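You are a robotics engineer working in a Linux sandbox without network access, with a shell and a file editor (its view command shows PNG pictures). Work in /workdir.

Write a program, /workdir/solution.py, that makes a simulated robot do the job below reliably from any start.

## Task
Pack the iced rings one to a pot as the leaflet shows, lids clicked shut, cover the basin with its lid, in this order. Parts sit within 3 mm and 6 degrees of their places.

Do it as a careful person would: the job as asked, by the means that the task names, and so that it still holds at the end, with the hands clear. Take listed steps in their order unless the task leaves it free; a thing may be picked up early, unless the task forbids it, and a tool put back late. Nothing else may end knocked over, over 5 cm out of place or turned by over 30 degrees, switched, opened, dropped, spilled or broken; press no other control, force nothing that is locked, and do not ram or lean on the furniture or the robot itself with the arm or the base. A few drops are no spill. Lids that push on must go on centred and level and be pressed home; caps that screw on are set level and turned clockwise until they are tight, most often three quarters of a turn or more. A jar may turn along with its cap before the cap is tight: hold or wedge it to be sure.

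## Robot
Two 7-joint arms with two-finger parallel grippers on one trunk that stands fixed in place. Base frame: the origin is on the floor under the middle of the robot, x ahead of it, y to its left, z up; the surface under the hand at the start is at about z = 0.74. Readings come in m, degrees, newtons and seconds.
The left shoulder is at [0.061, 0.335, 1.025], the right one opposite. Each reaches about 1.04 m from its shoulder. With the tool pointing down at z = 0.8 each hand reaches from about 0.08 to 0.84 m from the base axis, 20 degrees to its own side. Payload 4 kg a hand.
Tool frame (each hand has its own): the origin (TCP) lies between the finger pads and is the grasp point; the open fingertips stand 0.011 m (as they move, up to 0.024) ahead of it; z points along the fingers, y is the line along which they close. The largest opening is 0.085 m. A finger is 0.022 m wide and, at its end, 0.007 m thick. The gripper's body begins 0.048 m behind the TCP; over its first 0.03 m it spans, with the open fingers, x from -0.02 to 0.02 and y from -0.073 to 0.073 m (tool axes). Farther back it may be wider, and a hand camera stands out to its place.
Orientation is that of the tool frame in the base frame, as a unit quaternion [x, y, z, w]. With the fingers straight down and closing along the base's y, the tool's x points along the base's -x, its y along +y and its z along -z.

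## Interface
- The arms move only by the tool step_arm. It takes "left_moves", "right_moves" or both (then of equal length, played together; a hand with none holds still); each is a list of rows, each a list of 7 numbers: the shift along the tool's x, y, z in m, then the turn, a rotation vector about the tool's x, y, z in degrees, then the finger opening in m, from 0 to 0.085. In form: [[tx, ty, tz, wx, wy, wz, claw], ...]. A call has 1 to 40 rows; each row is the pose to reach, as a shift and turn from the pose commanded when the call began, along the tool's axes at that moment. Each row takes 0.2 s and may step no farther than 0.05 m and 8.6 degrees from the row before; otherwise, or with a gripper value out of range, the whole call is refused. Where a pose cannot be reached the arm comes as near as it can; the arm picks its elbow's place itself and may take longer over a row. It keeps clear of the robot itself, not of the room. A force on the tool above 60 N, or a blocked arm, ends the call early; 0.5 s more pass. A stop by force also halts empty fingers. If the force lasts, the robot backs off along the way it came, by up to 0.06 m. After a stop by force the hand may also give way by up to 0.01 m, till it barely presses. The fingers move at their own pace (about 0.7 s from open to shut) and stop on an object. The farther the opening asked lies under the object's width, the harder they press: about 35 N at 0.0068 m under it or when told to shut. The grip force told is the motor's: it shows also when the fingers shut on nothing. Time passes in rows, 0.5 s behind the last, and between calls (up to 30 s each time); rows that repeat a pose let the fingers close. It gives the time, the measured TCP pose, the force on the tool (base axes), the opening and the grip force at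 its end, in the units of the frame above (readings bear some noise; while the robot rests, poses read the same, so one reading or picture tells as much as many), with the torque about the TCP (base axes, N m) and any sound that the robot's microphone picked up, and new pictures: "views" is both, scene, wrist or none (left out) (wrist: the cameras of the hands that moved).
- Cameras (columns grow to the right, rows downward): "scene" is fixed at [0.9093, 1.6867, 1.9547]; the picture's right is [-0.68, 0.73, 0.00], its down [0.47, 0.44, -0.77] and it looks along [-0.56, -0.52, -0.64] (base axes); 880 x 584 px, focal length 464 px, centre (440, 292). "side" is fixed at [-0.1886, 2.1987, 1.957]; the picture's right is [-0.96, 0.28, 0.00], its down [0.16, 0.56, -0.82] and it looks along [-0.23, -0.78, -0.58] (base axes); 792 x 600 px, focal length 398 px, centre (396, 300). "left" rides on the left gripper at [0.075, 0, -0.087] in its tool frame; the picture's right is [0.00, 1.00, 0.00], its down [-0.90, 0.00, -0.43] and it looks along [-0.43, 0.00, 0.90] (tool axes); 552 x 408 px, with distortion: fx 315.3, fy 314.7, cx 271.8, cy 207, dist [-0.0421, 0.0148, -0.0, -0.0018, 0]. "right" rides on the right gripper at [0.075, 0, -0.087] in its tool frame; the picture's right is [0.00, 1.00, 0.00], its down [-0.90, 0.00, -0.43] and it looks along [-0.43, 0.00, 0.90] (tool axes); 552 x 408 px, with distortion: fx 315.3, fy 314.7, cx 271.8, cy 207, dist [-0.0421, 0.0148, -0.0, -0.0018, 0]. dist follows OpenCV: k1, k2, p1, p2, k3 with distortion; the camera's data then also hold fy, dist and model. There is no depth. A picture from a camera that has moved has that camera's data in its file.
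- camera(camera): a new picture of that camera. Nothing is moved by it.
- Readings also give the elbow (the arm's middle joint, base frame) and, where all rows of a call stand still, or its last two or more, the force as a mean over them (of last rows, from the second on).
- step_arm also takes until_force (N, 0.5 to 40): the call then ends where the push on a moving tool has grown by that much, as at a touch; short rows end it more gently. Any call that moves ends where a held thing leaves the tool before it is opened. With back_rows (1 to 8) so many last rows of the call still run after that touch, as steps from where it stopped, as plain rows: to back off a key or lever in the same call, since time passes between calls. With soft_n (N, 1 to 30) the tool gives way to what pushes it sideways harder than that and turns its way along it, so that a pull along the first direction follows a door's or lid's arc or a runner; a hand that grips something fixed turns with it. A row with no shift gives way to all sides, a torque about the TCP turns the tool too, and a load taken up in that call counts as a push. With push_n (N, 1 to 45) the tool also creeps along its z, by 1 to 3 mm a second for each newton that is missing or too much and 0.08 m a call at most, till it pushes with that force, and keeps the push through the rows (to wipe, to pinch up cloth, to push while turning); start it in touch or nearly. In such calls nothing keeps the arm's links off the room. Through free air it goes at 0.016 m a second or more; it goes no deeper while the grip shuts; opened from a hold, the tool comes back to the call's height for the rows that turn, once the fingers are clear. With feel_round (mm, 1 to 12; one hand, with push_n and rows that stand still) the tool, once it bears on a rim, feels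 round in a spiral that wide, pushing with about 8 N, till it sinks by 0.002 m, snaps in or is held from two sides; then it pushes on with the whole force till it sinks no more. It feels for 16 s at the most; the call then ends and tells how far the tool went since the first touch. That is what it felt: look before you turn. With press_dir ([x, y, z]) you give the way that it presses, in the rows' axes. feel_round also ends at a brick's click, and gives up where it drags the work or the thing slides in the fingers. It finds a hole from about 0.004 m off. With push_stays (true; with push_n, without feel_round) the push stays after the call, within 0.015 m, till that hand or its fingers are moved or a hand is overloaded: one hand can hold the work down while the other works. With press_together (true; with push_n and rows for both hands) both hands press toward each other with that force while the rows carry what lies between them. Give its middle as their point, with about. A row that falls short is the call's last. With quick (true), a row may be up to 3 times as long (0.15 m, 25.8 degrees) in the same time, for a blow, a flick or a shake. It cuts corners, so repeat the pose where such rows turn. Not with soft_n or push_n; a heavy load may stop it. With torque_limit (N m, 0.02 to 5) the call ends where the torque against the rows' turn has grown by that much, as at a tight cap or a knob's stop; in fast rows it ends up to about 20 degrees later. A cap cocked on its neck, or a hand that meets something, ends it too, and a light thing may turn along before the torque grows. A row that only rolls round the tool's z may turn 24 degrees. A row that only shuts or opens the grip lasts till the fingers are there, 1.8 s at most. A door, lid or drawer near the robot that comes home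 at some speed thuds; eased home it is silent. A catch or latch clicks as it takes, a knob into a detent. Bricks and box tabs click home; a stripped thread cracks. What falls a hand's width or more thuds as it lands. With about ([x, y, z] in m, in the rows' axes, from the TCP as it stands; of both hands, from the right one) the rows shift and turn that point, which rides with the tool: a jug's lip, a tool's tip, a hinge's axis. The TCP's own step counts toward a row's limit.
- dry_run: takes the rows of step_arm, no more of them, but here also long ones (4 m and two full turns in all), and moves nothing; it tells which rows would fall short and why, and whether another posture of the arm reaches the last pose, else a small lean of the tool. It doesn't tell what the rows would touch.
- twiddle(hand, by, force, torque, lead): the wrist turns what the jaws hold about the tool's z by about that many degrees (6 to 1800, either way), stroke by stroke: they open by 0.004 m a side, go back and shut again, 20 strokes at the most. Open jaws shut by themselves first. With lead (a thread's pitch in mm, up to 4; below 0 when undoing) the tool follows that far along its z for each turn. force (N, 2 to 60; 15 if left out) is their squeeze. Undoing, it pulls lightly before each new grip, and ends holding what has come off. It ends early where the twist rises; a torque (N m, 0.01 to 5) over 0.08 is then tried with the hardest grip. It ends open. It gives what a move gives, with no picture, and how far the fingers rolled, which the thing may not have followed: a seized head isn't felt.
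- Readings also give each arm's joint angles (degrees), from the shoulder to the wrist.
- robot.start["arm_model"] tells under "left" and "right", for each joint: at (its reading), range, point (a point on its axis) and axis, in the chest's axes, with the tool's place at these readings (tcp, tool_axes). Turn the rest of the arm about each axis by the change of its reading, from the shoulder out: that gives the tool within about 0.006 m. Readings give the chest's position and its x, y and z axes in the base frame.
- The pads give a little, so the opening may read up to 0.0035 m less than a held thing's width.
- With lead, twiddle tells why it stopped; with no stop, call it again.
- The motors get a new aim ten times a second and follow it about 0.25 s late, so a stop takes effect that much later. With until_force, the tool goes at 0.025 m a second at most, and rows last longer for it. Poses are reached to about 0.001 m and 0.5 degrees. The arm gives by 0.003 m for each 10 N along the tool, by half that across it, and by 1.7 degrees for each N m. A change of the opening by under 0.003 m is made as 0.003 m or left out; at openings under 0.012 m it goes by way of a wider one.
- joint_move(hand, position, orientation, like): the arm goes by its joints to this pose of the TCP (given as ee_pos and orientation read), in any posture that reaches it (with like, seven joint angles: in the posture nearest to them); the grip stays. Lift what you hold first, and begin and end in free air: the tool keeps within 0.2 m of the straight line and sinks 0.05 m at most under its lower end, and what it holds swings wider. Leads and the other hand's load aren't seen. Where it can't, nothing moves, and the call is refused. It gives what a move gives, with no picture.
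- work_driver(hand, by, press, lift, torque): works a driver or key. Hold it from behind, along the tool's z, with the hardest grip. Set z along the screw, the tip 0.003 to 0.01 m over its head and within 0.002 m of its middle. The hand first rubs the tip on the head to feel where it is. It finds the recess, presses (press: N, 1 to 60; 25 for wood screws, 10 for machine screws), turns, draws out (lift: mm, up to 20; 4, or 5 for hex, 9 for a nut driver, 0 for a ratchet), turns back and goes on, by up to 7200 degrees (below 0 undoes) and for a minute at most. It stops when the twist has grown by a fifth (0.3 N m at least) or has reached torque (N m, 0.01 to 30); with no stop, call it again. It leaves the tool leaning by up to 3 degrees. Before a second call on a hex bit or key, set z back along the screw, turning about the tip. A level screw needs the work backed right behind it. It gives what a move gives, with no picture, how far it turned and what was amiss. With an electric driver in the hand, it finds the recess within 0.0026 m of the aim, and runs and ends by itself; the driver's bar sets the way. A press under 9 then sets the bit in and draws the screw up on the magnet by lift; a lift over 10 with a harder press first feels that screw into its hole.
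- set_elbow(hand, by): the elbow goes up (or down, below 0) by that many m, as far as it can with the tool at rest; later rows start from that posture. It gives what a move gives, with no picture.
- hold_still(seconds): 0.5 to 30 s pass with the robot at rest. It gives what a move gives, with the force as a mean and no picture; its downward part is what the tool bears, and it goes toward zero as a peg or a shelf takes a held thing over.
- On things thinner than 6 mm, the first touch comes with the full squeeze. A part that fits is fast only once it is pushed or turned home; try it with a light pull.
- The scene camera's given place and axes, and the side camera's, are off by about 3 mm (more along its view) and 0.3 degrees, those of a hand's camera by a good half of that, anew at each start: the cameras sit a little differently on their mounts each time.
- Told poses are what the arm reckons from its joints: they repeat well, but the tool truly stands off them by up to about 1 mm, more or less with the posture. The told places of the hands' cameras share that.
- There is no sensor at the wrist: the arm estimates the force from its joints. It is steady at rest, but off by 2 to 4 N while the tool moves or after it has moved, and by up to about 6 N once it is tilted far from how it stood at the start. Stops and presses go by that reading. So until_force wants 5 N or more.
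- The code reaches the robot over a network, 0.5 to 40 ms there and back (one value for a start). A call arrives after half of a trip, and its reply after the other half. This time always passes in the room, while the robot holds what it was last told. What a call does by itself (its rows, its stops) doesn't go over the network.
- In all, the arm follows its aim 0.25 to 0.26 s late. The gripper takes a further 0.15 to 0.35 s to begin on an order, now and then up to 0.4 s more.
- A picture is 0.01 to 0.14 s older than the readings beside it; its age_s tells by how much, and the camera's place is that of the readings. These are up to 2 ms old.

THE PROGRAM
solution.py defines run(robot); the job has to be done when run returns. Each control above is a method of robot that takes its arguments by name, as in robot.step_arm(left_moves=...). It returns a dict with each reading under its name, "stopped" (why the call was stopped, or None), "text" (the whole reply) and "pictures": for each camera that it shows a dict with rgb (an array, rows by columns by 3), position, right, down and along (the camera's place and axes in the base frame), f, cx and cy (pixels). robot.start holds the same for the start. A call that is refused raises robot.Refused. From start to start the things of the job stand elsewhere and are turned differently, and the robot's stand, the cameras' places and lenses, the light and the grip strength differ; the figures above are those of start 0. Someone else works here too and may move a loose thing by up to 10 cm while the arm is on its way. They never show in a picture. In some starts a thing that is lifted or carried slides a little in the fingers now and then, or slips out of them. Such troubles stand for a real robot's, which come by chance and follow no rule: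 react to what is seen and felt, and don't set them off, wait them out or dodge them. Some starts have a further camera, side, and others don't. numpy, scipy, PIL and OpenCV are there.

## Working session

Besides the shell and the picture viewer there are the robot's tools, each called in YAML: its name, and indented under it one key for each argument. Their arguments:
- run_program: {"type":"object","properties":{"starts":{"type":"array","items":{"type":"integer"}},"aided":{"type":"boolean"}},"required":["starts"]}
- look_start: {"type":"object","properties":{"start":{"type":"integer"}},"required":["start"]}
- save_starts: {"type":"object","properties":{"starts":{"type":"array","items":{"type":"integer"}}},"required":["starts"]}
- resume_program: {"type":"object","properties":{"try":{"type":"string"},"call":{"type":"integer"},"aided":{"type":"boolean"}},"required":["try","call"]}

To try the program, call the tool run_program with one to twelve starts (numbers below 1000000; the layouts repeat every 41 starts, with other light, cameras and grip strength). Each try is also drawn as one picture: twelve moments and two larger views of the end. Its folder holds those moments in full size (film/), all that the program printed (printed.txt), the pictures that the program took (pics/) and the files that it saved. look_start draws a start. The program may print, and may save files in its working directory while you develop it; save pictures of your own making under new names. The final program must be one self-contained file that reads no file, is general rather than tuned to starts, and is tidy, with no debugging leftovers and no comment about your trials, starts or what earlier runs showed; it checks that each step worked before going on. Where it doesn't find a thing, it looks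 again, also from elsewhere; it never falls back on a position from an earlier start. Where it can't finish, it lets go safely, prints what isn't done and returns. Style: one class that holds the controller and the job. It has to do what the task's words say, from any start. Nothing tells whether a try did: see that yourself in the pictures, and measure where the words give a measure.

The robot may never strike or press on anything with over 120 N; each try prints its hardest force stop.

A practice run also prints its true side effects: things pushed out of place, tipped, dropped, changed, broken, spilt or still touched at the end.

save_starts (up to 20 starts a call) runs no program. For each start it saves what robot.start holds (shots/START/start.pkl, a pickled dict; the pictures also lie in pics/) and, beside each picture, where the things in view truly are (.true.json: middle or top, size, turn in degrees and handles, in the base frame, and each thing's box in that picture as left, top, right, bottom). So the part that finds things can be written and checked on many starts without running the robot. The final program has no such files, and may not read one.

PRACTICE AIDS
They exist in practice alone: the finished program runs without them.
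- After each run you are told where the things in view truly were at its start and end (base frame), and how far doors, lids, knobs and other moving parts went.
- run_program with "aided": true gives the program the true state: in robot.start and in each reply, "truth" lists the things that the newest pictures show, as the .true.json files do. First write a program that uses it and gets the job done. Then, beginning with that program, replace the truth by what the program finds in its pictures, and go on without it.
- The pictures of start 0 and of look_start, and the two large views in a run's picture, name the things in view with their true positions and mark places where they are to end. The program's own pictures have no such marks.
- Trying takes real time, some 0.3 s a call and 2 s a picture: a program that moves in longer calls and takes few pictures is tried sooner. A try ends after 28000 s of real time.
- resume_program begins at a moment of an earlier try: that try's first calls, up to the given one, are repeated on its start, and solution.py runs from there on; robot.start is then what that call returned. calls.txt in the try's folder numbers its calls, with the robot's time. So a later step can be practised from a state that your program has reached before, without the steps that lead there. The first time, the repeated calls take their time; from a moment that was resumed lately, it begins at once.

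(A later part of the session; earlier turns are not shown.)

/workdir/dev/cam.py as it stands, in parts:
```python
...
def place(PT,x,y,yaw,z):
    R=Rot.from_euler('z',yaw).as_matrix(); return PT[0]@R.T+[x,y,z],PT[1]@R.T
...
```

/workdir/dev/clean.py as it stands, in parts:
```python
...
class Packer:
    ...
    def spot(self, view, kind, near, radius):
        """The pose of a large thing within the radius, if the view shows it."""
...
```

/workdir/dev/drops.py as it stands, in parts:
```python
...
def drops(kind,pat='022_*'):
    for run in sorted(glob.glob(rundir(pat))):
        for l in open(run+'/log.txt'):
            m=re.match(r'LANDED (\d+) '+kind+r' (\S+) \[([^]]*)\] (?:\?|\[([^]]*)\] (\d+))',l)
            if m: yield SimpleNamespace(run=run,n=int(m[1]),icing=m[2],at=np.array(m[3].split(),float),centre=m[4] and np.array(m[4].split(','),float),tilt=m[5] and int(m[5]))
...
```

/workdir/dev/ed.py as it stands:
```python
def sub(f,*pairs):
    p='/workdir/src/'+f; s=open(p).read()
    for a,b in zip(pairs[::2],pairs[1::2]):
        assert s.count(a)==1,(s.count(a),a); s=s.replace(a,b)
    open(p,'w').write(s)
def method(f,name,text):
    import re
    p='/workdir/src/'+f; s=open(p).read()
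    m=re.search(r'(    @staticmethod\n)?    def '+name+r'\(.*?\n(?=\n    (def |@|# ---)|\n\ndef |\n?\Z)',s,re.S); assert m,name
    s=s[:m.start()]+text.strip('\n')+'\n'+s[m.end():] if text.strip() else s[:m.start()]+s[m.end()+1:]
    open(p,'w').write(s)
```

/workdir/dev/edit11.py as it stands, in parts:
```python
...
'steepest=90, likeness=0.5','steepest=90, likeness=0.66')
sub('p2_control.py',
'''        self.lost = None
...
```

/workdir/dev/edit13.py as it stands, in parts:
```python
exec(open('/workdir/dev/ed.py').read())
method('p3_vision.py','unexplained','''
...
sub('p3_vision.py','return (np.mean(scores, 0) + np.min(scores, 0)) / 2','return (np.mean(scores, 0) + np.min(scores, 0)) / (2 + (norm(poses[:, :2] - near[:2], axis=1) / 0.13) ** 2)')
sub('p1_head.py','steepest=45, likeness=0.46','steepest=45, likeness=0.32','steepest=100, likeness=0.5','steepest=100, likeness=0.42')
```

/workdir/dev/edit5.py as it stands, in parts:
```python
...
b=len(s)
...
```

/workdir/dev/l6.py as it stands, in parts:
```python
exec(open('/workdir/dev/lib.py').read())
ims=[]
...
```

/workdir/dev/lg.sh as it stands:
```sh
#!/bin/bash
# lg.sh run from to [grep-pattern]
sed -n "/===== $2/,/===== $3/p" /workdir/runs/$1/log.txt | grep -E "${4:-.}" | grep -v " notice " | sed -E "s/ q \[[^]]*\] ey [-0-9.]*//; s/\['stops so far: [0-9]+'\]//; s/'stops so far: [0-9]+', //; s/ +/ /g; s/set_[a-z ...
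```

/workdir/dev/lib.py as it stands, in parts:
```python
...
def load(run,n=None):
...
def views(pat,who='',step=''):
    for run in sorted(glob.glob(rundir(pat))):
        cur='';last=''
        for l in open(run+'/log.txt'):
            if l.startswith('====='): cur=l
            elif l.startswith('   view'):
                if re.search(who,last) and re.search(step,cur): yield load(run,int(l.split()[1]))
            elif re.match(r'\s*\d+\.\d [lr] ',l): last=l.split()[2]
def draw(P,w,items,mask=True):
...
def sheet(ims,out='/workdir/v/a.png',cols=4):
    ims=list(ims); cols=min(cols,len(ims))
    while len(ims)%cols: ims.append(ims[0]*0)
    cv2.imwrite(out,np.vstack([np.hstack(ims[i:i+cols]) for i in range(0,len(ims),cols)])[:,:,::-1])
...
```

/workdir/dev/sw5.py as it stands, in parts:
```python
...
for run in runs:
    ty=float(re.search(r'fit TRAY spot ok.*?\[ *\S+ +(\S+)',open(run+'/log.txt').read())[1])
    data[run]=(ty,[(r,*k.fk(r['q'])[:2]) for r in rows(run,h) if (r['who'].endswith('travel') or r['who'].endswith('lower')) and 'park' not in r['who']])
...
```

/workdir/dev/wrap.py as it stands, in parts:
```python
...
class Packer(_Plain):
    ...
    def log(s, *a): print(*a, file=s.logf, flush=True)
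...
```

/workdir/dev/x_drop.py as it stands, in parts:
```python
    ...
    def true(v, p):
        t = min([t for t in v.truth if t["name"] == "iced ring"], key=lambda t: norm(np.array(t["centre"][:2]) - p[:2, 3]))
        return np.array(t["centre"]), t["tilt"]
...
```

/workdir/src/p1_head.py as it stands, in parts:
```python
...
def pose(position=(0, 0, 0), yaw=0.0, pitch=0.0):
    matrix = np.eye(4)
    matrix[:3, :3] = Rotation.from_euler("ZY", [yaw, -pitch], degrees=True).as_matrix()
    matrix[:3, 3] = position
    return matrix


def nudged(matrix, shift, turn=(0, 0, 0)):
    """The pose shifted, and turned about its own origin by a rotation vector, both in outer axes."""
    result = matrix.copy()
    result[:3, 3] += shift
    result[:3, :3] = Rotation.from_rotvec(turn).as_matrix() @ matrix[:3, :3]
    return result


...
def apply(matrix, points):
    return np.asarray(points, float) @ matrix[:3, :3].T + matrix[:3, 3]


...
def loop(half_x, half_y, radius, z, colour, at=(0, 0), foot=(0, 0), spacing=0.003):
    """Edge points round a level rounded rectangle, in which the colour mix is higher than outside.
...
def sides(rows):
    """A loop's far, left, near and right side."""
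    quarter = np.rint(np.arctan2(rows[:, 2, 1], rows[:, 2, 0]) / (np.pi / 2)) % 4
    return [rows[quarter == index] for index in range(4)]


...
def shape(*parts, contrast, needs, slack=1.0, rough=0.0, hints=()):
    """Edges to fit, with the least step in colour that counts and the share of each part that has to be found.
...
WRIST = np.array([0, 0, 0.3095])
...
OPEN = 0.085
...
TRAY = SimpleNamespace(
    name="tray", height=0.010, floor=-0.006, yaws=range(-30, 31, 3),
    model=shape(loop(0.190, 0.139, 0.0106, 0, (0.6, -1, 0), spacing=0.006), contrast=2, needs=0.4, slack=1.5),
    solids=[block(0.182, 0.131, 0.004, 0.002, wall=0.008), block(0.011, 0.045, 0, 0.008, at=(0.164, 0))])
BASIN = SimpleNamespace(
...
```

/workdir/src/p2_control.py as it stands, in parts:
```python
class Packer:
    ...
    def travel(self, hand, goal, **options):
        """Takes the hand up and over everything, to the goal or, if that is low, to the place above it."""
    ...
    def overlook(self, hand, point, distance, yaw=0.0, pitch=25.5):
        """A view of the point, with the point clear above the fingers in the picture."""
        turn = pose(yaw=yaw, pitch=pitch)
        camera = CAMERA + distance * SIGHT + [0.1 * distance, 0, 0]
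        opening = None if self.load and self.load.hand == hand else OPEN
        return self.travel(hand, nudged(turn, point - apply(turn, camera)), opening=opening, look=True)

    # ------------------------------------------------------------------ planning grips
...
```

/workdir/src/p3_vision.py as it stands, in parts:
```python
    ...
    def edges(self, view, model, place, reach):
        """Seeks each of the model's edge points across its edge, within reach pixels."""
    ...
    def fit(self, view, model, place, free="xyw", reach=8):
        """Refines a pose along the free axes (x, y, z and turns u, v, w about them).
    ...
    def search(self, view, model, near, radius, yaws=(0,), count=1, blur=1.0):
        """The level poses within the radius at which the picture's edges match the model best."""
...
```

```bash
cd /workdir && cat > dev/t7.py <<'EOF'
exec(open('/workdir/dev/lib.py').read())
M=shape(*sides(loop(0.190, 0.139, 0.0106, 0, (0.6, -1, 0), spacing=0.006)), contrast=2, needs=0.4, slack=1.5)
n=0
for run in sorted(glob.glob('/workdir/runs/02[0-4]_*')):
    L=open(run+'/log.txt').read().split('\n'); last=None; k=0; true=None
    for l in L:
        if l.startswith('   view'): last=int(l.split()[1])
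        if 'fit TRAY spot' in l and last:
            k+=1
            if k>2 and 'start33' not in run or k>4: last=None; continue
            P,w=load(run,last); 
            p=np.array([float(x) for x in re.search(r'\[([^]]*)\]',l).group(1).split()])
            if true is None: true=p
            near_=pose([true[0],true[1],.75])
            out=[]
            for g in P.search(w,M,near_,.3,TRAY.yaws,count=3,blur=1.5):
                s=P.fit(w,M,g,'xyzw'); e=P.edges(w,M,s.place,3); b=e.found&(np.abs(e.offset)<1.5)
                out.append(f"[{norm(s.place[:2,3]-true[:2])*1e3:3.0f} "+' '.join(f'{b[q&e.shown].mean() if (q&e.shown).any() else -1:.2f}' for q in M.parts)+f' sh{s.shown:.2f} z{(s.place[2,3]-.75)*1e3:.0f}]')
            print(run[-11:],last,*out); last=None
EOF
python3 dev/t7.py
```

```text
/020_start3 12 [  0 0.77 1.00 0.83 1.00 sh0.90 z-4] [107 -1.00 0.77 0.28 0.72 sh0.74 z-4] [ 37 0.11 0.90 0.05 0.90 sh0.91 z-4]
/020_start3 112 [  5 1.00 1.00 0.98 0.18 sh0.99 z5] [172 0.25 0.02 0.60 1.00 sh0.88 z5] [274 0.34 0.19 0.07 0.93 sh0.85 z-5]
/020_start4 12 [  0 0.32 0.98 0.98 1.00 sh0.90 z-1] [110 0.00 0.81 0.28 0.72 sh0.79 z-4] [141 0.43 0.00 0.65 1.00 sh0.86 z3]
/020_start4 32 [  3 1.00 0.98 0.98 0.13 sh0.99 z5] [142 0.32 0.00 0.54 1.00 sh0.90 z6] [ 65 0.77 0.34 0.94 0.00 sh0.91 z3]
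/020_start5 12 [  0 0.75 0.98 0.93 0.52 sh0.91 z1] [153 0.34 0.05 0.59 1.00 sh0.86 z2] [271 0.91 0.13 0.00 0.93 sh0.92 z10]
/020_start5 116 [  2 1.00 0.98 0.98 0.13 sh1.00 z5] [152 0.25 0.00 0.35 1.00 sh0.90 z6] [281 0.91 0.07 0.29 0.93 sh0.94 z-21]
/020_start6 12 [  0 0.70 1.00 0.84 1.00 sh0.90 z-4] [105 -1.00 0.73 0.27 0.75 sh0.78 z-3] [ 63 0.52 0.69 0.68 0.00 sh1.00 z4]
/020_start7 12 [  0 1.00 1.00 1.00 1.00 sh0.91 z-4] [ 22 0.00 0.95 0.35 0.94 sh0.92 z-4] [ 49 0.84 0.39 0.86 0.00 sh1.00 z-5]
/020_start8 12 [  0 0.70 1.00 1.00 1.00 sh0.89 z-4] [ 22 0.00 0.95 0.27 0.94 sh0.90 z-3] [ 63 0.48 0.77 0.75 0.08 sh1.00 z4]
021_start10 12 [  0 1.00 1.00 0.65 1.00 sh0.92 z-4] [271 0.80 0.15 0.40 0.97 sh0.91 z4] [ 41 0.84 0.82 0.70 0.00 sh1.00 z5]
021_start11 12 [  0 1.00 1.00 0.93 1.00 sh0.92 z-5] [ 30 0.43 0.46 0.70 0.15 sh1.00 z-5] [273 0.64 0.15 0.19 0.97 sh0.91 z-4]
021_start11 37 [  0 1.00 1.00 0.86 1.00 sh1.00 z-4] [ 38 0.86 0.69 0.93 0.00 sh0.92 z-5] [269 0.70 -1.00 0.64 0.95 sh0.62 z9]
021_start12 12 [  0 0.30 0.98 0.95 1.00 sh0.90 z-3] [ 27 0.00 0.95 0.13 0.94 sh0.91 z-4] [151 0.34 0.02 0.87 1.00 sh0.86 z5]
021_start12 41 [  3 1.00 0.98 0.84 0.57 sh1.00 z6] [155 0.43 0.03 0.50 1.00 sh0.91 z5] [ 49 0.84 0.76 0.85 0.00 sh0.91 z4]
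021_start23 12 [  0 0.32 0.98 0.98 1.00 sh0.90 z-3] [ 27 0.00 0.95 0.23 0.96 sh0.91 z-3] [110 0.00 0.72 0.29 0.75 sh0.82 z-3]
/021_start4 12 [  0 0.30 1.00 0.88 1.00 sh0.90 z-1] [110 0.00 0.81 0.30 0.73 sh0.76 z-3] [142 0.43 0.00 0.75 0.86 sh0.86 z4]
/021_start9 12 [  0 1.00 1.00 1.00 1.00 sh0.91 z-4] [ 51 0.80 0.82 0.84 0.00 sh1.00 z-5] [271 0.52 0.07 0.54 0.97 sh0.91 z6]
022_start13 12 [  0 1.00 1.00 0.89 1.00 sh0.91 z-4] [ 24 0.00 0.93 0.13 0.94 sh0.93 z-3] [ 55 0.80 0.80 0.66 0.00 sh1.00 z5]
022_start14 12 [  0 0.70 1.00 0.72 0.96 sh0.90 z-3] [105 0.00 0.75 0.29 0.72 sh0.83 z-3] [ 30 0.00 0.92 0.00 0.89 sh0.91 z-3]
022_start15 12 [  0 0.70 1.00 1.00 0.97 sh0.92 z-4] [ 12 0.00 0.97 0.30 0.97 sh0.92 z-3] [104 -1.00 0.72 0.27 0.79 sh0.77 z-4]
022_start16 12 [  0 1.00 1.00 0.81 1.00 sh0.90 z-4] [106 -1.00 0.80 0.25 0.79 sh0.74 z-4] [ 63 0.77 0.36 0.61 0.00 sh1.00 z5]
022_start17 12 [  0 0.75 0.98 0.82 0.98 sh0.89 z6] [ 40 0.86 0.39 0.73 0.02 sh0.93 z4] [ 27 0.00 0.95 0.11 0.86 sh0.91 z-4]
022_start18 12 [  0 0.32 0.98 0.90 0.98 sh0.90 z-0] [ 51 0.80 0.79 0.77 0.00 sh1.00 z4] [ 39 0.30 0.92 0.05 0.90 sh0.92 z-3]
022_start19 12 [  0 0.98 1.00 0.97 0.24 sh0.90 z2] [ 58 0.80 0.44 0.77 0.00 sh1.00 z4] [110 -1.00 0.77 0.30 0.75 sh0.76 z-3]
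022_start20 12 [  0 0.32 1.00 0.97 1.00 sh0.90 z-2] [ 28 0.00 0.93 0.28 0.94 sh0.91 z-3] [111 -1.00 0.72 0.24 0.75 sh0.75 z-3]
022_start20 24 [  6 1.00 1.00 0.98 1.00 sh1.00 z-4] [ 29 0.00 0.93 0.30 0.95 sh1.00 z-3] [153 0.36 0.05 0.62 1.00 sh0.91 z-4]
022_start21 12 [  0 0.41 0.98 0.97 0.93 sh0.90 z1] [275 0.64 0.11 0.21 0.92 sh0.86 z-3] [ 28 0.00 0.93 0.24 0.94 sh0.92 z-3]
022_start21 17 [  1 1.00 0.98 0.98 0.00 sh0.99 z4] [ 28 0.00 0.93 0.16 0.95 sh1.00 z-3] [273 0.64 0.00 0.54 0.92 sh0.67 z2]
022_start22 12 [  0 0.30 1.00 0.97 1.00 sh0.90 z-1] [ 59 0.68 0.79 0.73 0.00 sh1.00 z3] [ 27 0.00 0.93 0.32 0.94 sh0.92 z-3]
022_start22 90 [  2 1.00 0.98 0.98 0.03 sh1.00 z5] [272 0.60 -1.00 0.50 0.95 sh0.63 z1] [ 57 0.77 0.83 0.85 0.00 sh0.91 z4]
023_start24 12 [  0 0.30 0.98 0.98 1.00 sh0.90 z-2] [ 27 0.00 0.95 0.28 0.94 sh0.91 z-4] [271 0.57 0.46 0.18 0.90 sh0.84 z15]
023_start24 17 [  2 1.00 0.98 0.98 0.02 sh0.98 z4] [ 30 0.00 0.93 0.27 0.95 sh1.00 z-3] [ 26 0.91 0.47 0.89 0.34 sh0.94 z6]
023_start25 12 [  0 0.32 0.98 0.97 0.91 sh0.89 z-1] [ 27 0.00 0.93 0.23 0.88 sh0.90 z-3] [ 67 0.68 0.77 0.66 0.00 sh1.00 z3]
023_start25 22 [  3 0.98 0.98 0.98 0.62 sh1.00 z7] [275 0.34 0.00 0.37 0.95 sh0.68 z-7] [147 0.45 0.00 0.84 1.00 sh0.91 z5]
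023_start26 12 [  0 1.00 0.98 0.97 0.10 sh0.91 z4] [ 37 0.20 0.92 0.05 0.84 sh0.95 z-3] [102 -1.00 0.76 0.16 0.75 sh0.76 z-3]
023_start26 27 [  2 0.00 0.98 0.98 0.95 sh1.00 z-1] [ 27 0.00 0.93 0.25 0.95 sh1.00 z-3] [274 0.37 0.00 0.65 0.95 sh0.68 z-3]
023_start27 12 [  0 0.68 1.00 1.00 0.98 sh0.92 z-4] [ 22 0.00 0.93 0.21 0.94 sh0.93 z-3] [105 -1.00 0.72 0.25 0.73 sh0.79 z-3]
023_start27 32 [  0 1.00 1.00 0.98 1.00 sh1.00 z-4] [ 23 0.00 0.93 0.11 0.95 sh1.00 z-3] [ 94 0.25 0.75 0.00 0.75 sh1.00 z-3]
023_start28 12 [  0 1.00 1.00 0.78 1.00 sh0.91 z-4] [ 95 -1.00 0.79 0.20 0.81 sh0.76 z-4] [ 54 0.80 0.52 0.70 0.00 sh0.99 z4]
023_start28 17 [  1 1.00 1.00 0.89 0.95 sh1.00 z-4] [ 99 0.25 0.75 0.00 0.70 sh1.00 z-2] [157 0.41 0.05 0.72 1.00 sh0.91 z-5]
023_start29 12 [  0 0.82 1.00 0.74 1.00 sh0.91 z-4] [105 -1.00 0.79 0.27 0.72 sh0.75 z-4] [ 25 0.00 0.93 0.10 0.91 sh0.92 z-4]
023_start29 17 [  5 1.00 0.98 0.89 0.07 sh1.00 z4] [165 0.20 0.08 0.42 1.00 sh0.90 z1] [113 0.18 0.73 0.00 0.63 sh0.87 z12]
024_start30 12 [  0 1.00 1.00 1.00 1.00 sh0.91 z-4] [ 23 0.00 0.95 0.36 0.94 sh0.92 z-3] [ 53 0.68 0.84 0.39 0.00 sh1.00 z1]
024_start30 177 [  1 1.00 1.00 1.00 1.00 sh1.00 z-4] [156 0.43 0.00 0.76 1.00 sh0.91 z-4] [105 0.18 0.74 0.00 0.72 sh1.00 z-3]
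024_start31 12 [  0 1.00 1.00 0.94 1.00 sh0.91 z-4] [ 23 0.00 0.93 0.18 0.95 sh0.93 z-4] [106 -1.00 0.83 0.27 0.76 sh0.74 z-4]
024_start31 174 [  5 1.00 1.00 1.00 0.02 sh0.97 z5] [142 0.23 0.02 0.39 1.00 sh0.90 z6] [275 0.36 0.19 0.23 0.93 sh0.85 z-8]
024_start32 12 [  0 1.00 1.00 0.94 1.00 sh0.92 z-4] [106 -1.00 0.75 0.27 0.83 sh0.74 z-3] [ 89 0.14 0.84 0.00 1.00 sh0.87 z-3]
024_start32 37 [  1 1.00 1.00 0.95 1.00 sh0.97 z-3] [ 87 0.23 0.77 0.00 0.88 sh0.94 z-3] [ 27 0.00 0.93 0.11 0.93 sh1.00 z-3]
024_start33 12 [  0 0.70 0.98 0.81 0.00 sh0.91 z4] [153 0.36 0.05 0.95 1.00 sh0.88 z-3] [270 0.36 0.38 0.00 0.95 sh0.84 z17]
024_start33 139 [147 0.45 0.00 0.78 1.00 sh0.92 z6] [271 0.40 -1.00 0.81 0.93 sh0.61 z10] [  0 1.00 0.98 0.98 0.03 sh1.00 z5]
024_start33 152 [156 0.41 0.03 0.45 1.00 sh1.00 z5] [  6 0.98 0.02 0.96 0.90 sh0.91 z5] [ 65 0.75 0.44 0.54 0.00 sh0.91 z3]
024_start33 174 [157 0.41 0.03 0.43 1.00 sh1.00 z4] [  7 0.98 0.00 1.00 0.97 sh0.90 z4] [ 64 0.77 0.46 0.48 0.00 sh0.91 z3]
024_start34 12 [  0 0.34 0.98 0.95 1.00 sh0.90 z-1] [ 25 0.00 0.95 0.30 0.93 sh0.91 z-4] [ 61 0.57 0.18 0.73 0.00 sh1.00 z3]
024_start34 42 [  3 1.00 0.98 0.98 0.11 sh1.00 z5] [162 0.27 0.03 0.48 1.00 sh0.90 z2] [ 61 0.77 0.24 0.92 0.00 sh0.90 z4]
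024_start35 12 [  0 1.00 0.98 1.00 0.02 sh0.91 z4] [ 28 0.00 0.95 0.18 0.94 sh0.94 z-3] [ 41 0.89 0.49 0.84 0.00 sh0.99 z5]
024_start35 127 [  1 1.00 0.98 0.98 0.05 sh1.00 z3] [ 44 0.86 0.33 0.88 0.00 sh0.91 z4] [281 0.98 0.08 0.31 0.87 sh0.94 z-13]
```

```bash
cd /workdir && cat > dev/t8.py <<'EOF'
exec(open('/workdir/dev/lib.py').read())
ims=[]
for r,n in (('024_start33',12),('024_start33',152),('024_start35',12),('024_start31',12)):
    P,w=load(r,n); ims.append(cv2.resize(w.rgb,None,fx=1.6,fy=1.6,interpolation=cv2.INTER_CUBIC))
sheet(ims,cols=2)
EOF
python3 dev/t8.py
```

```text
(no output)
```

View /workdir/v/a.png

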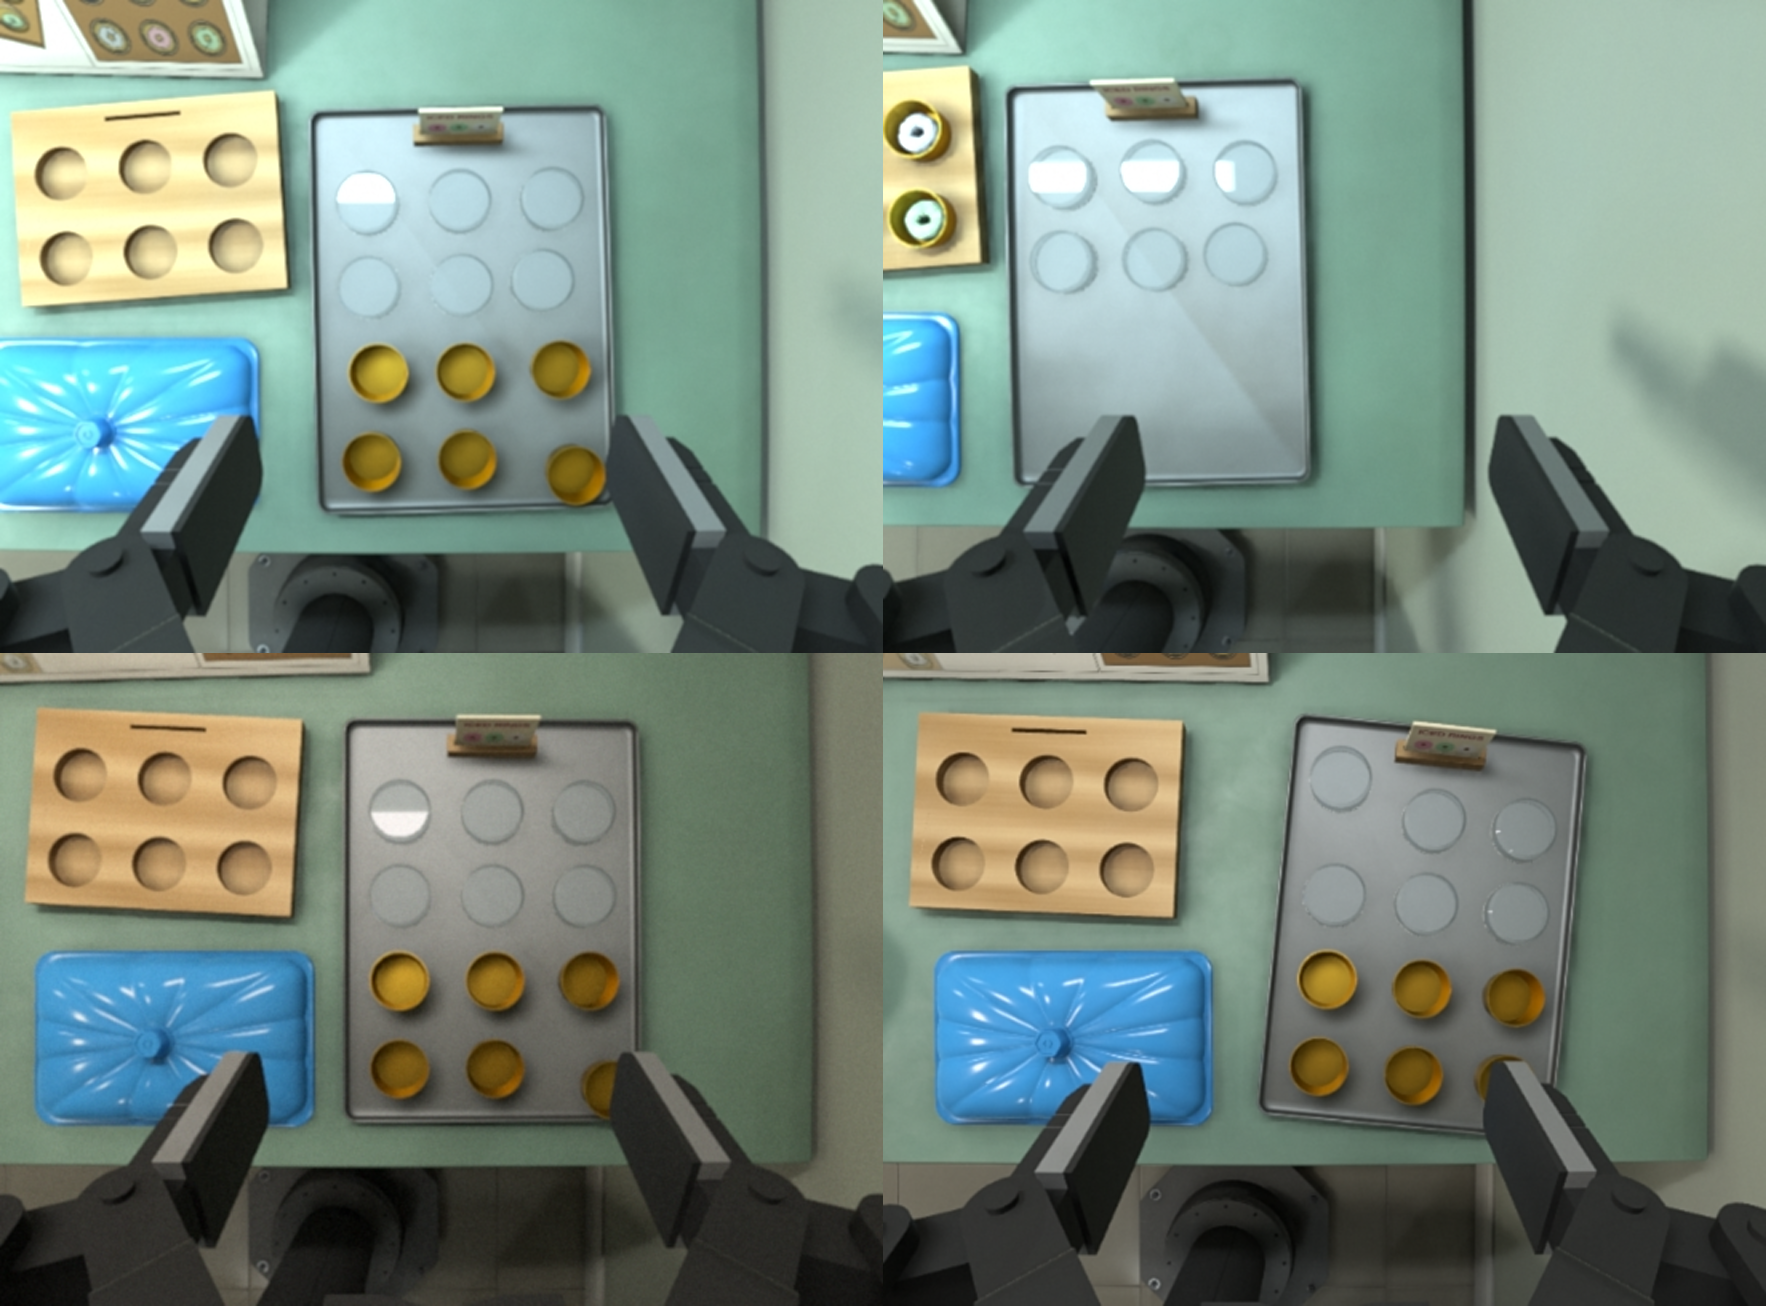

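```bash
cd /workdir && cat > dev/t7.py <<'EOF'
exec(open('/workdir/dev/lib.py').read())
V=[]
for run in sorted(glob.glob('/workdir/runs/02[0-4]_*')):
    L=open(run+'/log.txt').read().split('\n'); last=None; k=0; true=None
    for l in L:
        if l.startswith('   view'): last=int(l.split()[1])
        if 'fit TRAY spot' in l and last:
            k+=1
            if k>2 and 'start33' not in run or k>4: last=None; continue
            p=np.array([float(x) for x in re.search(r'\[([^]]*)\]',l).group(1).split()])
            if true is None: true=p
            V.append((*load(run,last),true)); last=None
for col,con in [((1,-1,0),2),((.5,-1,.5),2),((.8,-1,0),2),((.4,-1,.4),2),((.2,-1,.7),2),((.3,-1,.4),2)]:
    M=shape(*sides(loop(0.190, 0.139, 0.0106, 0, col, spacing=0.006)), contrast=con, needs=0.4, slack=1.5)
    T=[];F=[];first=0;Z=[]
    for P,w,true in V:
        near_=pose([true[0],true[1],.75]); t=None
        for i,g in enumerate(P.search(w,M,near_,.3,TRAY.yaws,count=3,blur=1.5)):
            s=P.fit(w,M,g,'xyzw')
            if norm(s.place[:2,3]-true[:2])<.01: t=t or s; first+=i==0
            elif s.shown>.6 and abs(s.place[2,3]-.75)<.012: F.append((s.support,s.overall/s.shown))
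        T.append((t.support,t.overall/t.shown) if t else (0,0)); Z.append(t.place[2,3]-.75 if t else np.nan)
    T=np.array(T);F=np.array(F)
    print(col,first,len(V),'true',np.sort(T[:,0])[:6].round(2),np.sort(T[:,1])[:6].round(2),'false',np.sort(F[:,0])[-4:].round(2),np.sort(F[:,1])[-4:].round(2),'z',np.nanpercentile(Z,[0,10,50,90,100]).round(4))
EOF
python3 dev/t7.py
```

```text
(1, -1, 0) 56 56 true [0.   0.   0.61 0.7  0.7  0.7 ] [0.8  0.82 0.85 0.89 0.9  0.92] false [0.32 0.32 0.32 0.32] [0.65 0.65 0.65 0.65] z [0.0032 0.0038 0.0043 0.005  0.0164]
(0.5, -1, 0.5) 56 56 true [0.   0.   0.43 0.45 0.52 0.52] [0.71 0.73 0.76 0.79 0.8  0.84] false [0.27 0.27 0.27 0.27] [0.63 0.65 0.66 0.66] z [0.0032 0.0038 0.0043 0.005  0.0178]
(0.8, -1, 0) 54 56 true [0.   0.   0.   0.02 0.02 0.03] [0.65 0.7  0.7  0.71 0.72 0.73] false [0.34 0.35 0.36 0.38] [0.67 0.67 0.67 0.69] z [-0.004  -0.0033 -0.0007  0.0052  0.0144]
(0.4, -1, 0.4) 54 56 true [0.   0.   0.   0.   0.   0.02] [0.65 0.65 0.66 0.7  0.7  0.7 ] false [0.18 0.3  0.32 0.53] [0.61 0.68 0.7  0.8 ] z [-0.0041 -0.0035 -0.0007  0.0049  0.0141]
(0.2, -1, 0.7) 56 56 true [0.   0.   0.   0.   0.   0.02] [0.59 0.63 0.63 0.64 0.64 0.66] false [0.27 0.32 0.34 0.41] [0.62 0.63 0.65 0.65] z [-0.003  -0.0021  0.0012  0.005   0.0151]
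(0.3, -1, 0.4) 54 56 true [0.   0.   0.   0.   0.02 0.02] [0.64 0.65 0.67 0.67 0.7  0.71] false [0.24 0.3  0.32 0.53] [0.64 0.68 0.7  0.8 ] z [-0.0045 -0.0039 -0.0012  0.0051  0.0067]
```

```bash
cd /workdir && python3 - <<'EOF'
s=open('dev/t7.py').read()
s=s[:s.index('for col,con')]+'''
M=shape(*sides(loop(0.1917, 0.1403, 0.0115, 0, (1,-1,0), spacing=0.006)), contrast=2, needs=0.5, slack=1.5)
TRAY.model=M; ims=[]
for P,w,true in V:
    near_=pose([true[0],true[1],.75]); g=P.search(w,M,near_,.3,TRAY.yaws,count=3,blur=1.5)[0]; s=P.fit(w,M,g,'xyzw'); r=P.spot(w,TRAY,near_,.3)
    print(w.name[:8],f'{s.support:.2f} z{(s.place[2,3]-.75)*1e3:.1f}',None if r is None else ((r[:2,3]-true[:2])*1e3).round(),end=' | ')
    if s.support<.65: ims.append(draw(P,w,[(M,s.place)]))
if ims: sheet(ims,cols=3)
'''
open('dev/t9.py','w').write(s)
EOF
python3 dev/t9.py
```

```text
3/v012 f 0.90 z-1.1 [-1.  0.] | 3/v112 s 1.00 z0.0 [-1.  0.] | 4/v012 f 0.88 z-0.2 [ 3. -0.] | 4/v032 s 0.90 z0.4 [ 3. -0.] | 5/v012 f 0.93 z-0.4 [3. 0.] | 5/v116 s 0.93 z-0.1 [3. 1.] | 6/v012 f 0.92 z0.1 [-1. -0.] | 7/v012 f 0.81 z-0.3 [-1.  0.] | 8/v012 f 1.00 z-0.4 [-1. -0.] | 10/v012  0.95 z-0.4 [-0. -0.] | 11/v012  0.86 z-0.4 [-1.  0.] | 11/v037  0.96 z-0.3 [-1. -0.] | 12/v012  0.80 z-0.5 [ 4. -0.] | 12/v041  0.67 z0.8 [3. 0.] | 23/v012  0.98 z-0.1 [ 5. -0.] | 4/v012 f 0.90 z0.1 [ 3. -1.] | 9/v012 f 0.82 z-0.5 [-1. -0.] | 13/v012  0.92 z0.9 [-1.  0.] | 14/v012  0.82 z-0.4 [-1.  0.] | 15/v012  0.98 z-0.4 [-2.  0.] | 16/v012  0.79 z-0.1 [-1.  0.] | 17/v012  0.75 z0.0 [3. 2.] | 18/v012  0.97 z0.4 [ 4. -0.] | 19/v012  0.93 z0.7 [2. 0.] | 20/v012  1.00 z0.0 [5. 0.] | 20/v024  0.87 z-0.1 [5. 1.] | 21/v012  0.97 z0.3 [3. 0.] | 21/v017  0.78 z0.5 [4. 1.] | 22/v012  0.97 z-0.1 [ 3. -0.] | 22/v090  0.85 z0.5 [ 3. -0.] |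 24/v012  0.93 z0.6 [ 4. -0.] | 24/v017  0.67 z1.7 [3. 0.] | 25/v012  0.96 z0.1 [ 4. -0.] | 25/v022  0.91 z0.5 [ 4. -0.] | 26/v012  0.81 z0.8 [2. 1.] | 26/v027  0.78 z0.7 [2. 1.] | 27/v012  1.00 z-0.4 [-1. -0.] | 27/v032  0.98 z0.2 [-1. -0.] | 28/v012  0.92 z0.4 [-1.  0.] | 28/v017  0.87 z-0.2 [-2.  0.] | 29/v012  0.95 z-0.9 [-1.  0.] | 29/v017  0.93 z-0.3 [-1.  1.] | 30/v012  1.00 z-0.1 [-1.  0.] | 30/v177  0.96 z-0.3 [-1.  0.] | 31/v012  0.73 z-0.3 [-2.  0.] | 31/v174  1.00 z-0.1 [-2.  0.] | 32/v012  0.62 z-0.4 [-1. -0.] | 32/v037  0.86 z-0.6 [-1.  1.] | 33/v012  0.68 z-0.0 [1. 1.] | 33/v139  0.87 z-0.1 [2. 2.] | 33/v152  0.00 z12.1 None | 33/v174  0.00 z12.0 None | 34/v012  0.96 z-0.1 [ 4. -0.] | 34/v042  0.98 z0.4 [ 4. -0.] | 35/v012  0.71 z0.6 [2. 1.] | 35/v127  0.93 z0.1 [2. 1.] | 
```

```bash
cd /workdir && python3 - <<'EOF'
exec(open('dev/ed.py').read())
sub('p1_head.py','''    model=shape(loop(0.190, 0.139, 0.0106, 0, (0.6, -1, 0), spacing=0.006), contrast=2, needs=0.4, slack=1.5),
''','''    model=shape(*sides(loop(0.1917, 0.1403, 0.0115, 0, (1, -1, 0), spacing=0.006)), contrast=2, needs=0.5, slack=1.5),
''')
sub('p2_control.py','''        opening = None if self.load and self.load.hand == hand else OPEN
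        return self.travel(hand, nudged(turn, point - apply(turn, camera)), opening=opening, look=True)
''','''        goal = nudged(turn, point - apply(turn, camera))
        beyond = max(0, self.rightmost - goal[1, 3], self.rightmost - apply(goal, WRIST)[1])
        opening = None if self.load and self.load.hand == hand else OPEN
        return self.travel(hand, nudged(goal, (0, beyond, 0)), opening=opening, look=True)
''')
EOF
W=190 dev/lg.sh 024_start32 "set the sign" "cover" | head -70; grep -h "fit SIGN_FACE sign_stands" runs/02[0-4]_*/log.txt | cut -c1-170
```

```text
===== set the sign up 1712
1580.9 r park>travel n14 p [ 0.5797 -0.0008 1.0496] y25 pi10 e [-0.3 -0.8 -0.4] 0.3 F [0.7, -0.9, -0.5] w 0.0709 0.0 
 unfold left [-16 6 -4 93 -2 71 12] [-16 6 -4 93 -2 71 12] 0.7 None
 unfold right [ 58 44 62 58 -41 87 15] [ 81 29 99 93 -32 82 19] 2.4 None
1588.2 r take_sign>overlook>travel n16 p [ 0.6571 -0.2726 0.8634] y8 pi45 e [-0.2 -0.6 -0.4] 0.4 F [-0.2, -1.1, 3.3] w 0.0851 0.1 
 view 196
 fit SIGN spot ok sup 1.00 sh 1.00 [ 0.7268 -0.263 0.8036] y7.8 d [-0.8 0.7 -0.4] err [-0.2 0. ] top 0.804 tilt 0
 fit SIGN_FACE take_sign ok sup 1.00 sh 1.00 [ 0.7266 -0.2631 0.804 ] y7.8 d [-0.2 -0.1 0. ] err [-0.4 -0.1] top 0.804 tilt 0
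 plan right sign [ 0.727 -0.263] yaw 8 pitch 52 clear 19.3 t 0.0
1590.3 r take_sign>travel n7 p [ 0.7204 -0.2635 0.8472] y8 pi52 e [-0.3 0.4 -0.8] 0.2 F [1.1, -1.0, 2.6] w 0.0851 0.1 
1592.4 r take_sign>take>lower n8 p [ 0.7207 -0.2636 0.8347] y8 pi52 e [-0. 0.3 0.1] 0.2 F [0.2, 0.3, 2.0] w 0.0851 0.1 
 view 197
 fit SIGN take ok sup 1.00 sh 1.00 [ 0.7267 -0.2629 0.804 ] y7.9 d [0.1 0.2 0. ] err [-0.3 0.1] top 0.804 tilt 0
1596.1 r take_sign>take>seize>lower n15 p [ 0.7206 -0.2639 0.793 ] y8 pi52 e [-0.2 -0.2 0.4] 0.3 F [-1.1, 0.1, 3.7] w 0.0851 0.1 
1597.7 r take_sign>take>seize n3 p [ 0.7206 -0.2639 0.793 ] y8 pi52 e [-0.1 -0.1 0.2] 0.2 F [-0.6, -0.1, 3.9] w 0.0699 6.9 
1599.2 r take_sign>rise n5 p [ 0.7208 -0.2639 0.8175] y8 pi52 e [ 0.1 -0.1 -0.4] 0.1 F [0.6, 0.3, 2.3] w 0.0699 7.5 
1603.6 r insert_sign>travel n19 p [0.676 0.0405 0.8666] y-1 pi52 e [-0.9 -0.3 -0.4] 0.2 F [0.8, -1.7, 2.8] w 0.0699 6.7 
 view 198
 see_sign [ 0.0004 0.0001 -0.0005] [-0. 0.0045 0.0002]
 fit BOARD still_there ok sup 1.00 sh 0.52 [0.6656 0.0415 0.757 ] y-0.6 d [ 0.4 -0.2 0. ] err [0.6 0.5] top 0.757 tilt 0
1606.9 r insert_sign>travel n8 p [0.7363 0.0401 0.8675] y-1 pi52 e [-0.7 -0.4 0. ] 0.1 F [0.7, 0.6, 0.8] w 0.0699 7.0 
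1611.6 r insert_sign>aim_sign>lower n20 p [0.7422 0.0408 0.8106] y-1 pi52 e [0.2 0.3 0.1] 0.1 F [1.6, 1.0, 4.0] w 0.0699 7.2 
 view 199
 see_sign [ 0. -0.0005 -0.0002] [-0. -0.0012 -0.002 ]
 fit SLOT_ALONE aim_sign ok sup 1.00 sh 0.52 [0.6654 0.0411 0.757 ] y-0.7 d [-0.1 -0.4 0. ] 
1617.5 r insert_sign>lower n21 p [0.737 0.0405 0.7958] y-1 pi52 e [ 0.2 -0.1 1.2] 0.2 F [1.3, 0.2, 5.3] w 0.0699 7.2 
1618.9 r release n4 p [0.7368 0.0403 0.7951] y-1 pi52 e [-0.2 -0.2 -0.7] 0.1 F [0.1, 0.7, 2.3] w 0.0851 0.0 
1620.8 r release>rise n7 p [0.7367 0.0404 0.8403] y-1 pi52 e [-0.2 -0. -0.2] 0.0 F [0.1, 0.0, 2.3] w 0.0851 0.0 
 view 200
 fit SIGN_FACE sign_stands ok sup 0.69 sh 1.00 [0.7437 0.0408 0.807 ] y-0.5 d [0.3 0.6 0. ] err [ 2.7 -0.2] top 0.807 tilt 5
!!!! RuntimeError('the sign does not stand in its slot')
1622.0 r recover n3 p [0.7367 0.0403 0.8402] y-1 pi52 e [-0.1 -0.1 -0.2] 0.0 F [0.2, 0.0, 2.1] w 0.0851 0.0 
1623.6 r recover>travel n5 p [0.7368 0.0405 0.848 ] y-1 pi52 e [0. 0.1 0. ] 0.0 F [0.9, -0.3, 1.6] w 0.0851 0.2 
1627.1 r park>travel n15 p [ 0.5805 -0.0004 1.0502] y25 pi10 e [ 0.5 -0.4 0.2] 0.2 F [0.1, -0.9, 0.0] w 0.0851 0.0 
 unfold left [-16 6 -4 93 -2 71 12] [-16 6 -4 93 -2 71 12] 0.8 None
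 unfold right [ 17 41 -37 54 -153 -82 158] [ 81 29 99 93 -32 82 19] 14.4 None
1647.1 r inspect>overlook>travel n21 p [0.6937 0.0109 0.8488] y29 pi33 e [ 1.6 -1.1 0.8] 0.4 F [0.0, -1.6, 1.5] w 0.0851 0.1 
 view 201
 fit BOARD still_there ok sup 1.00 sh 0.55 [0.6654 0.0416 0.757 ] y-0.7 d [0. 0.5 0. ] err [0.4 0.6] top 0.757 tilt 0
 fit SIGN_FACE sign_stands NO sup 0.31 sh 1.00 [0.7469 0.0396 0.807 ] y9.8 d [ 3.5 -1. 0. ] err [ 5.9 -1.4] top 0.807 tilt 5
1650.5 r take_sign>find_again>find>overlook>travel>engage>park>travel n14 p [0.58 0.0012 1.0499] y25 pi10 e [ 0. 1.2 -0.1] 0.1 F [0.0, -0.1, 0.1] w 0.0851 0.0 
 unfold left [-16 6 -4 93 -2 71 12] [-16 6 -4 93 -2 71 12] 0.8 None
 unfold right [ 60 47 70 57 -47 90 18] [ 81 29 99 93 -32 82 19] 2.3 None
1655.8 r take_sign>find_again>find>overlook>travel n8 p [ 0.4917 -0.2843 1.1081] y0 pi25 e [0.7 0.2 0.4] 0.2 F [1.7, -1.0, 0.7] w 0.0851 0.0 
 view 202
 fit TRAY spot ok sup 0.74 sh 0.94 [ 0.5621 -0.2868 0.7551] y7.8 d [-1.6 -0.9 5.1] 
1660.5 r take_sign>overlook>travel n15 p [ 0.6414 -0.2761 0.8903] y8 pi45 e [ 0.8 -0.1 0.3] 0.2 F [0.8, -0.3, 0.3] w 0.0851 0.1 
 view 203
 fit SIGN spot NO sup 0.00 sh 1.00 [ 0.6565 -0.276 0.9482] y7.7 d [-60.6 0.5 144.2] 
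 fit SIGN spot NO sup 0.00 sh 0.97 [ 0.6533 -0.2511 0.948 ] y7.6 d [-59.3 -6.1 144. ] 
 fit SIGN spot NO sup 0.00 sh 0.82 [ 0.6609 -0.3085 0.9481] y7.5 d [-59.2 -2. 144.1] 
!!!! RuntimeError('the sign is not to be seen')
1662.1 r recover n4 p [ 0.6414 -0.2761 0.8905] y8 pi45 e [0. 0. 0.2] 0.2 F [0.8, -0.1, 0.0] w 0.0851 0.1 
1663.4 r recover>travel n4 p [ 0.6414 -0.2761 0.8904] y8 pi45 e [0. 0. 0.] 0.1 F [1.0, -0.4, 0.0] w 0.0851 0.0 
1667.8 r park>travel n17 p [0.5796 0.0006 1.0493] y25 pi10 e [-0.4 0.6 -0.7] 0.3 F [0.0, -1.2, -0.1] w 0.0851 0.0 
 unfold left [-16 6 -4 93 -2 71 12] [-16 6 -4 93 -2 71 12] 0.7 None
 unfold right [ 59 45 65 58 -43 88 16] [ 81 29 99 93 -32 82 19] 2.3 None
1675.6 r inspect>overlook>travel n21 p [0.6918 0.0119 0.8474] y29 pi33 e [-0.4 -0.6 -0.6] 0.3 F [-0.7, -0.8, 2.2] w 0.0851 0.0 
 view 204
 fit BOARD still_there ok sup 1.00 sh 0.55 [0.6652 0.0415 0.757 ] y-0.7 d [-0.3 -0.1 0. ] err [0.2 0.5] top 0.757 tilt 0
 fit SIGN_FACE sign_stands NO sup 0.34 sh 1.00 [0.7446 0.0385 0.807 ] y11.3 d [ 1.5 -2.2 0. ] err [ 3.6 -2.5] top 0.807 tilt 5
1679.0 r take_sign>find_again>find>overlook>travel>engage>park>travel n14 p [0.5797 0.0004 1.0492] y25 pi10 e [-0.3 0.4 -0.8] 0.4 F [-0.4, -2.8, 0.0] w 0.0851 0.1 
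 unfold left [-16 6 -4 93 -2 71 12] [-16 6 -4 93 -2 71 12] 0.8 None
 unfold right [ 60 47 70 58 -46 89 18] [ 81 29 99 94 -32 82 19] 2.3 None
1684.2 r take_sign>find_again>find>overlook>travel n8 p [ 0.4867 -0.2874 1.1085] y-0 pi25 e [ 0.3 -0.6 0.8] 0.3 F [0.7, -0.3, 0.2] w 0.0851 0.1 
 view 205
 fit TRAY spot ok sup 1.00 sh 0.98 [ 0.5669 -0.2843 0.7464] y7.8 d [ 3.3 1.1 -3.6] 
1688.6 r take_sign>overlook>travel n14 p [ 0.6338 -0.275 0.9166] y8 pi45 e [0.4 0.1 0.5] 0.2 F [0.8, -1.5, 3.0] w 0.0851 0.1 
 view 206
 fit SIGN spot NO sup 0.29 sh 1.00 [ 0.6494 -0.27 0.9699] y7.8 d [-67.9 3.9 165.9] 
     fit SIGN_FACE sign_stands ok sup 0.96 sh 1.00 [0.7585 0.0588 0.807 ] y-0.7 d [0.5 0.4 0. ] err [ 1.5 -0.2] top 0.807 tilt 0
     fit SIGN_FACE sign_stands ok sup 0.96 sh 1.00 [0.8498 0.0685 0.807 ] y1.4 d [ 0.1 -0.1  0. ] err [-1.2  0.5] top 0.807 tilt 0
     fit SIGN_FACE sign_stands ok sup 1.00 sh 1.00 [ 0.7508 -0.013   0.807 ] y3.3 d [-0.1  0.3  0. ] err [-0.2 -0. ] top 0.807 tilt 0
     fit SIGN_FACE sign_stands ok sup 1.00 sh 1.00 [0.7432 0.0352 0.807 ] y0.1 d [ 0.5 -0.1  0. ] err [0.2 0.2] top 0.807 tilt 0
     fit SIGN_FACE sign_stands ok sup 1.00 sh 1.00 [0.7959 0.0357 0.807 ] y0.5 d [0.2 0.5 0. ] err [-0.1 -0.3] top 0.807 tilt 0
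     fit SIGN_FACE sign_stands ok sup 1.00 sh 1.00 [ 0.7421 -0.0651  0.807 ] y0.3 d [-0.2 -0.1  0. ] err [-0.9 -0.1] top 0.807 tilt 0
     fit SIGN_FACE sign_stands ok sup 1.00 sh 1.00 [0.6943 0.0352 0.807 ] y-0.1 d [1.  0.1 0. ] err [0.3 0.2] top 0.807 tilt 0
     fit SIGN_FACE sign_stands ok sup 1.00 sh 1.00 [ 0.7514 -0.069   0.807 ] y2.6 d [-0.   0.4  0. ] err [0.4 0. ] top 0.807 tilt 0
     fit SIGN_FACE sign_stands ok sup 1.00 sh 1.00 [ 0.7926 -0.0657  0.807 ] y-0.2 d [-0.2 -0.   0. ] err [-0.4 -0.7] top 0.807 tilt 0
     fit SIGN_FACE sign_stands ok sup 1.00 sh 1.00 [0.6955 0.0762 0.807 ] y1.5 d [ 0.  -0.8  0. ] err [0.5 0.2] top 0.807 tilt 0
     fit SIGN_FACE sign_stands ok sup 1.00 sh 1.00 [0.849  0.0506 0.807 ] y-2.5 d [0.1 0.7 0. ] err [ 1.  -1.4] top 0.807 tilt 0
     fit SIGN_FACE sign_stands ok sup 0.69 sh 1.00 [0.7437 0.0408 0.807 ] y-0.5 d [0.3 0.6 0. ] err [ 2.7 -0.2] top 0.807 tilt 5
     fit SIGN_FACE sign_stands NO sup 0.31 sh 1.00 [0.7469 0.0396 0.807 ] y9.8 d [ 3.5 -1.   0. ] err [ 5.9 -1.4] top 0.807 tilt 5
     fit SIGN_FACE sign_stands NO sup 0.34 sh 1.00 [0.7446 0.0385 0.807 ] y11.3 d [ 1.5 -2.2  0. ] err [ 3.6 -2.5] top 0.807 tilt 5
     fit SIGN_FACE sign_stands NO sup 0.40 sh 1.00 [0.746  0.0397 0.807 ] y12.7 d [ 2.9 -0.8  0. ] err [ 5.  -1.3] top 0.807 tilt 5
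     fit SIGN_FACE sign_stands NO sup 0.27 sh 1.00 [0.7461 0.0393 0.807 ] y10.9 d [ 2.8 -1.2  0. ] err [ 5.1 -1.7] top 0.807 tilt 5
     fit SIGN_FACE sign_stands NO sup 0.24 sh 1.00 [0.7457 0.0391 0.807 ] y11.8 d [ 2.3 -1.3  0. ] err [ 4.7 -1.9] top 0.807 tilt 5
     fit SIGN_FACE sign_stands NO sup 0.26 sh 1.00 [0.7455 0.0396 0.807 ] y11.6 d [ 2.2 -1.   0. ] err [ 4.5 -1.4] top 0.807 tilt 5
     fit SIGN_FACE sign_stands NO sup 0.31 sh 1.00 [0.7467 0.0392 0.807 ] y10.4 d [ 3.3 -1.2  0. ] err [ 5.7 -1.8] top 0.807 tilt 5
     fit SIGN_FACE sign_stands NO sup 0.34 sh 1.00 [0.7449 0.041  0.807 ] y11.4 d [1.7 0.5 0. ] err [3.9 0. ] top 0.807 tilt 5
     fit SIGN_FACE sign_stands ok sup 1.00 sh 1.00 [0.8017 0.0353 0.807 ] y-3.0 d [0.6 0.9 0. ] err [0.7 0.3] top 0.807 tilt 0
```

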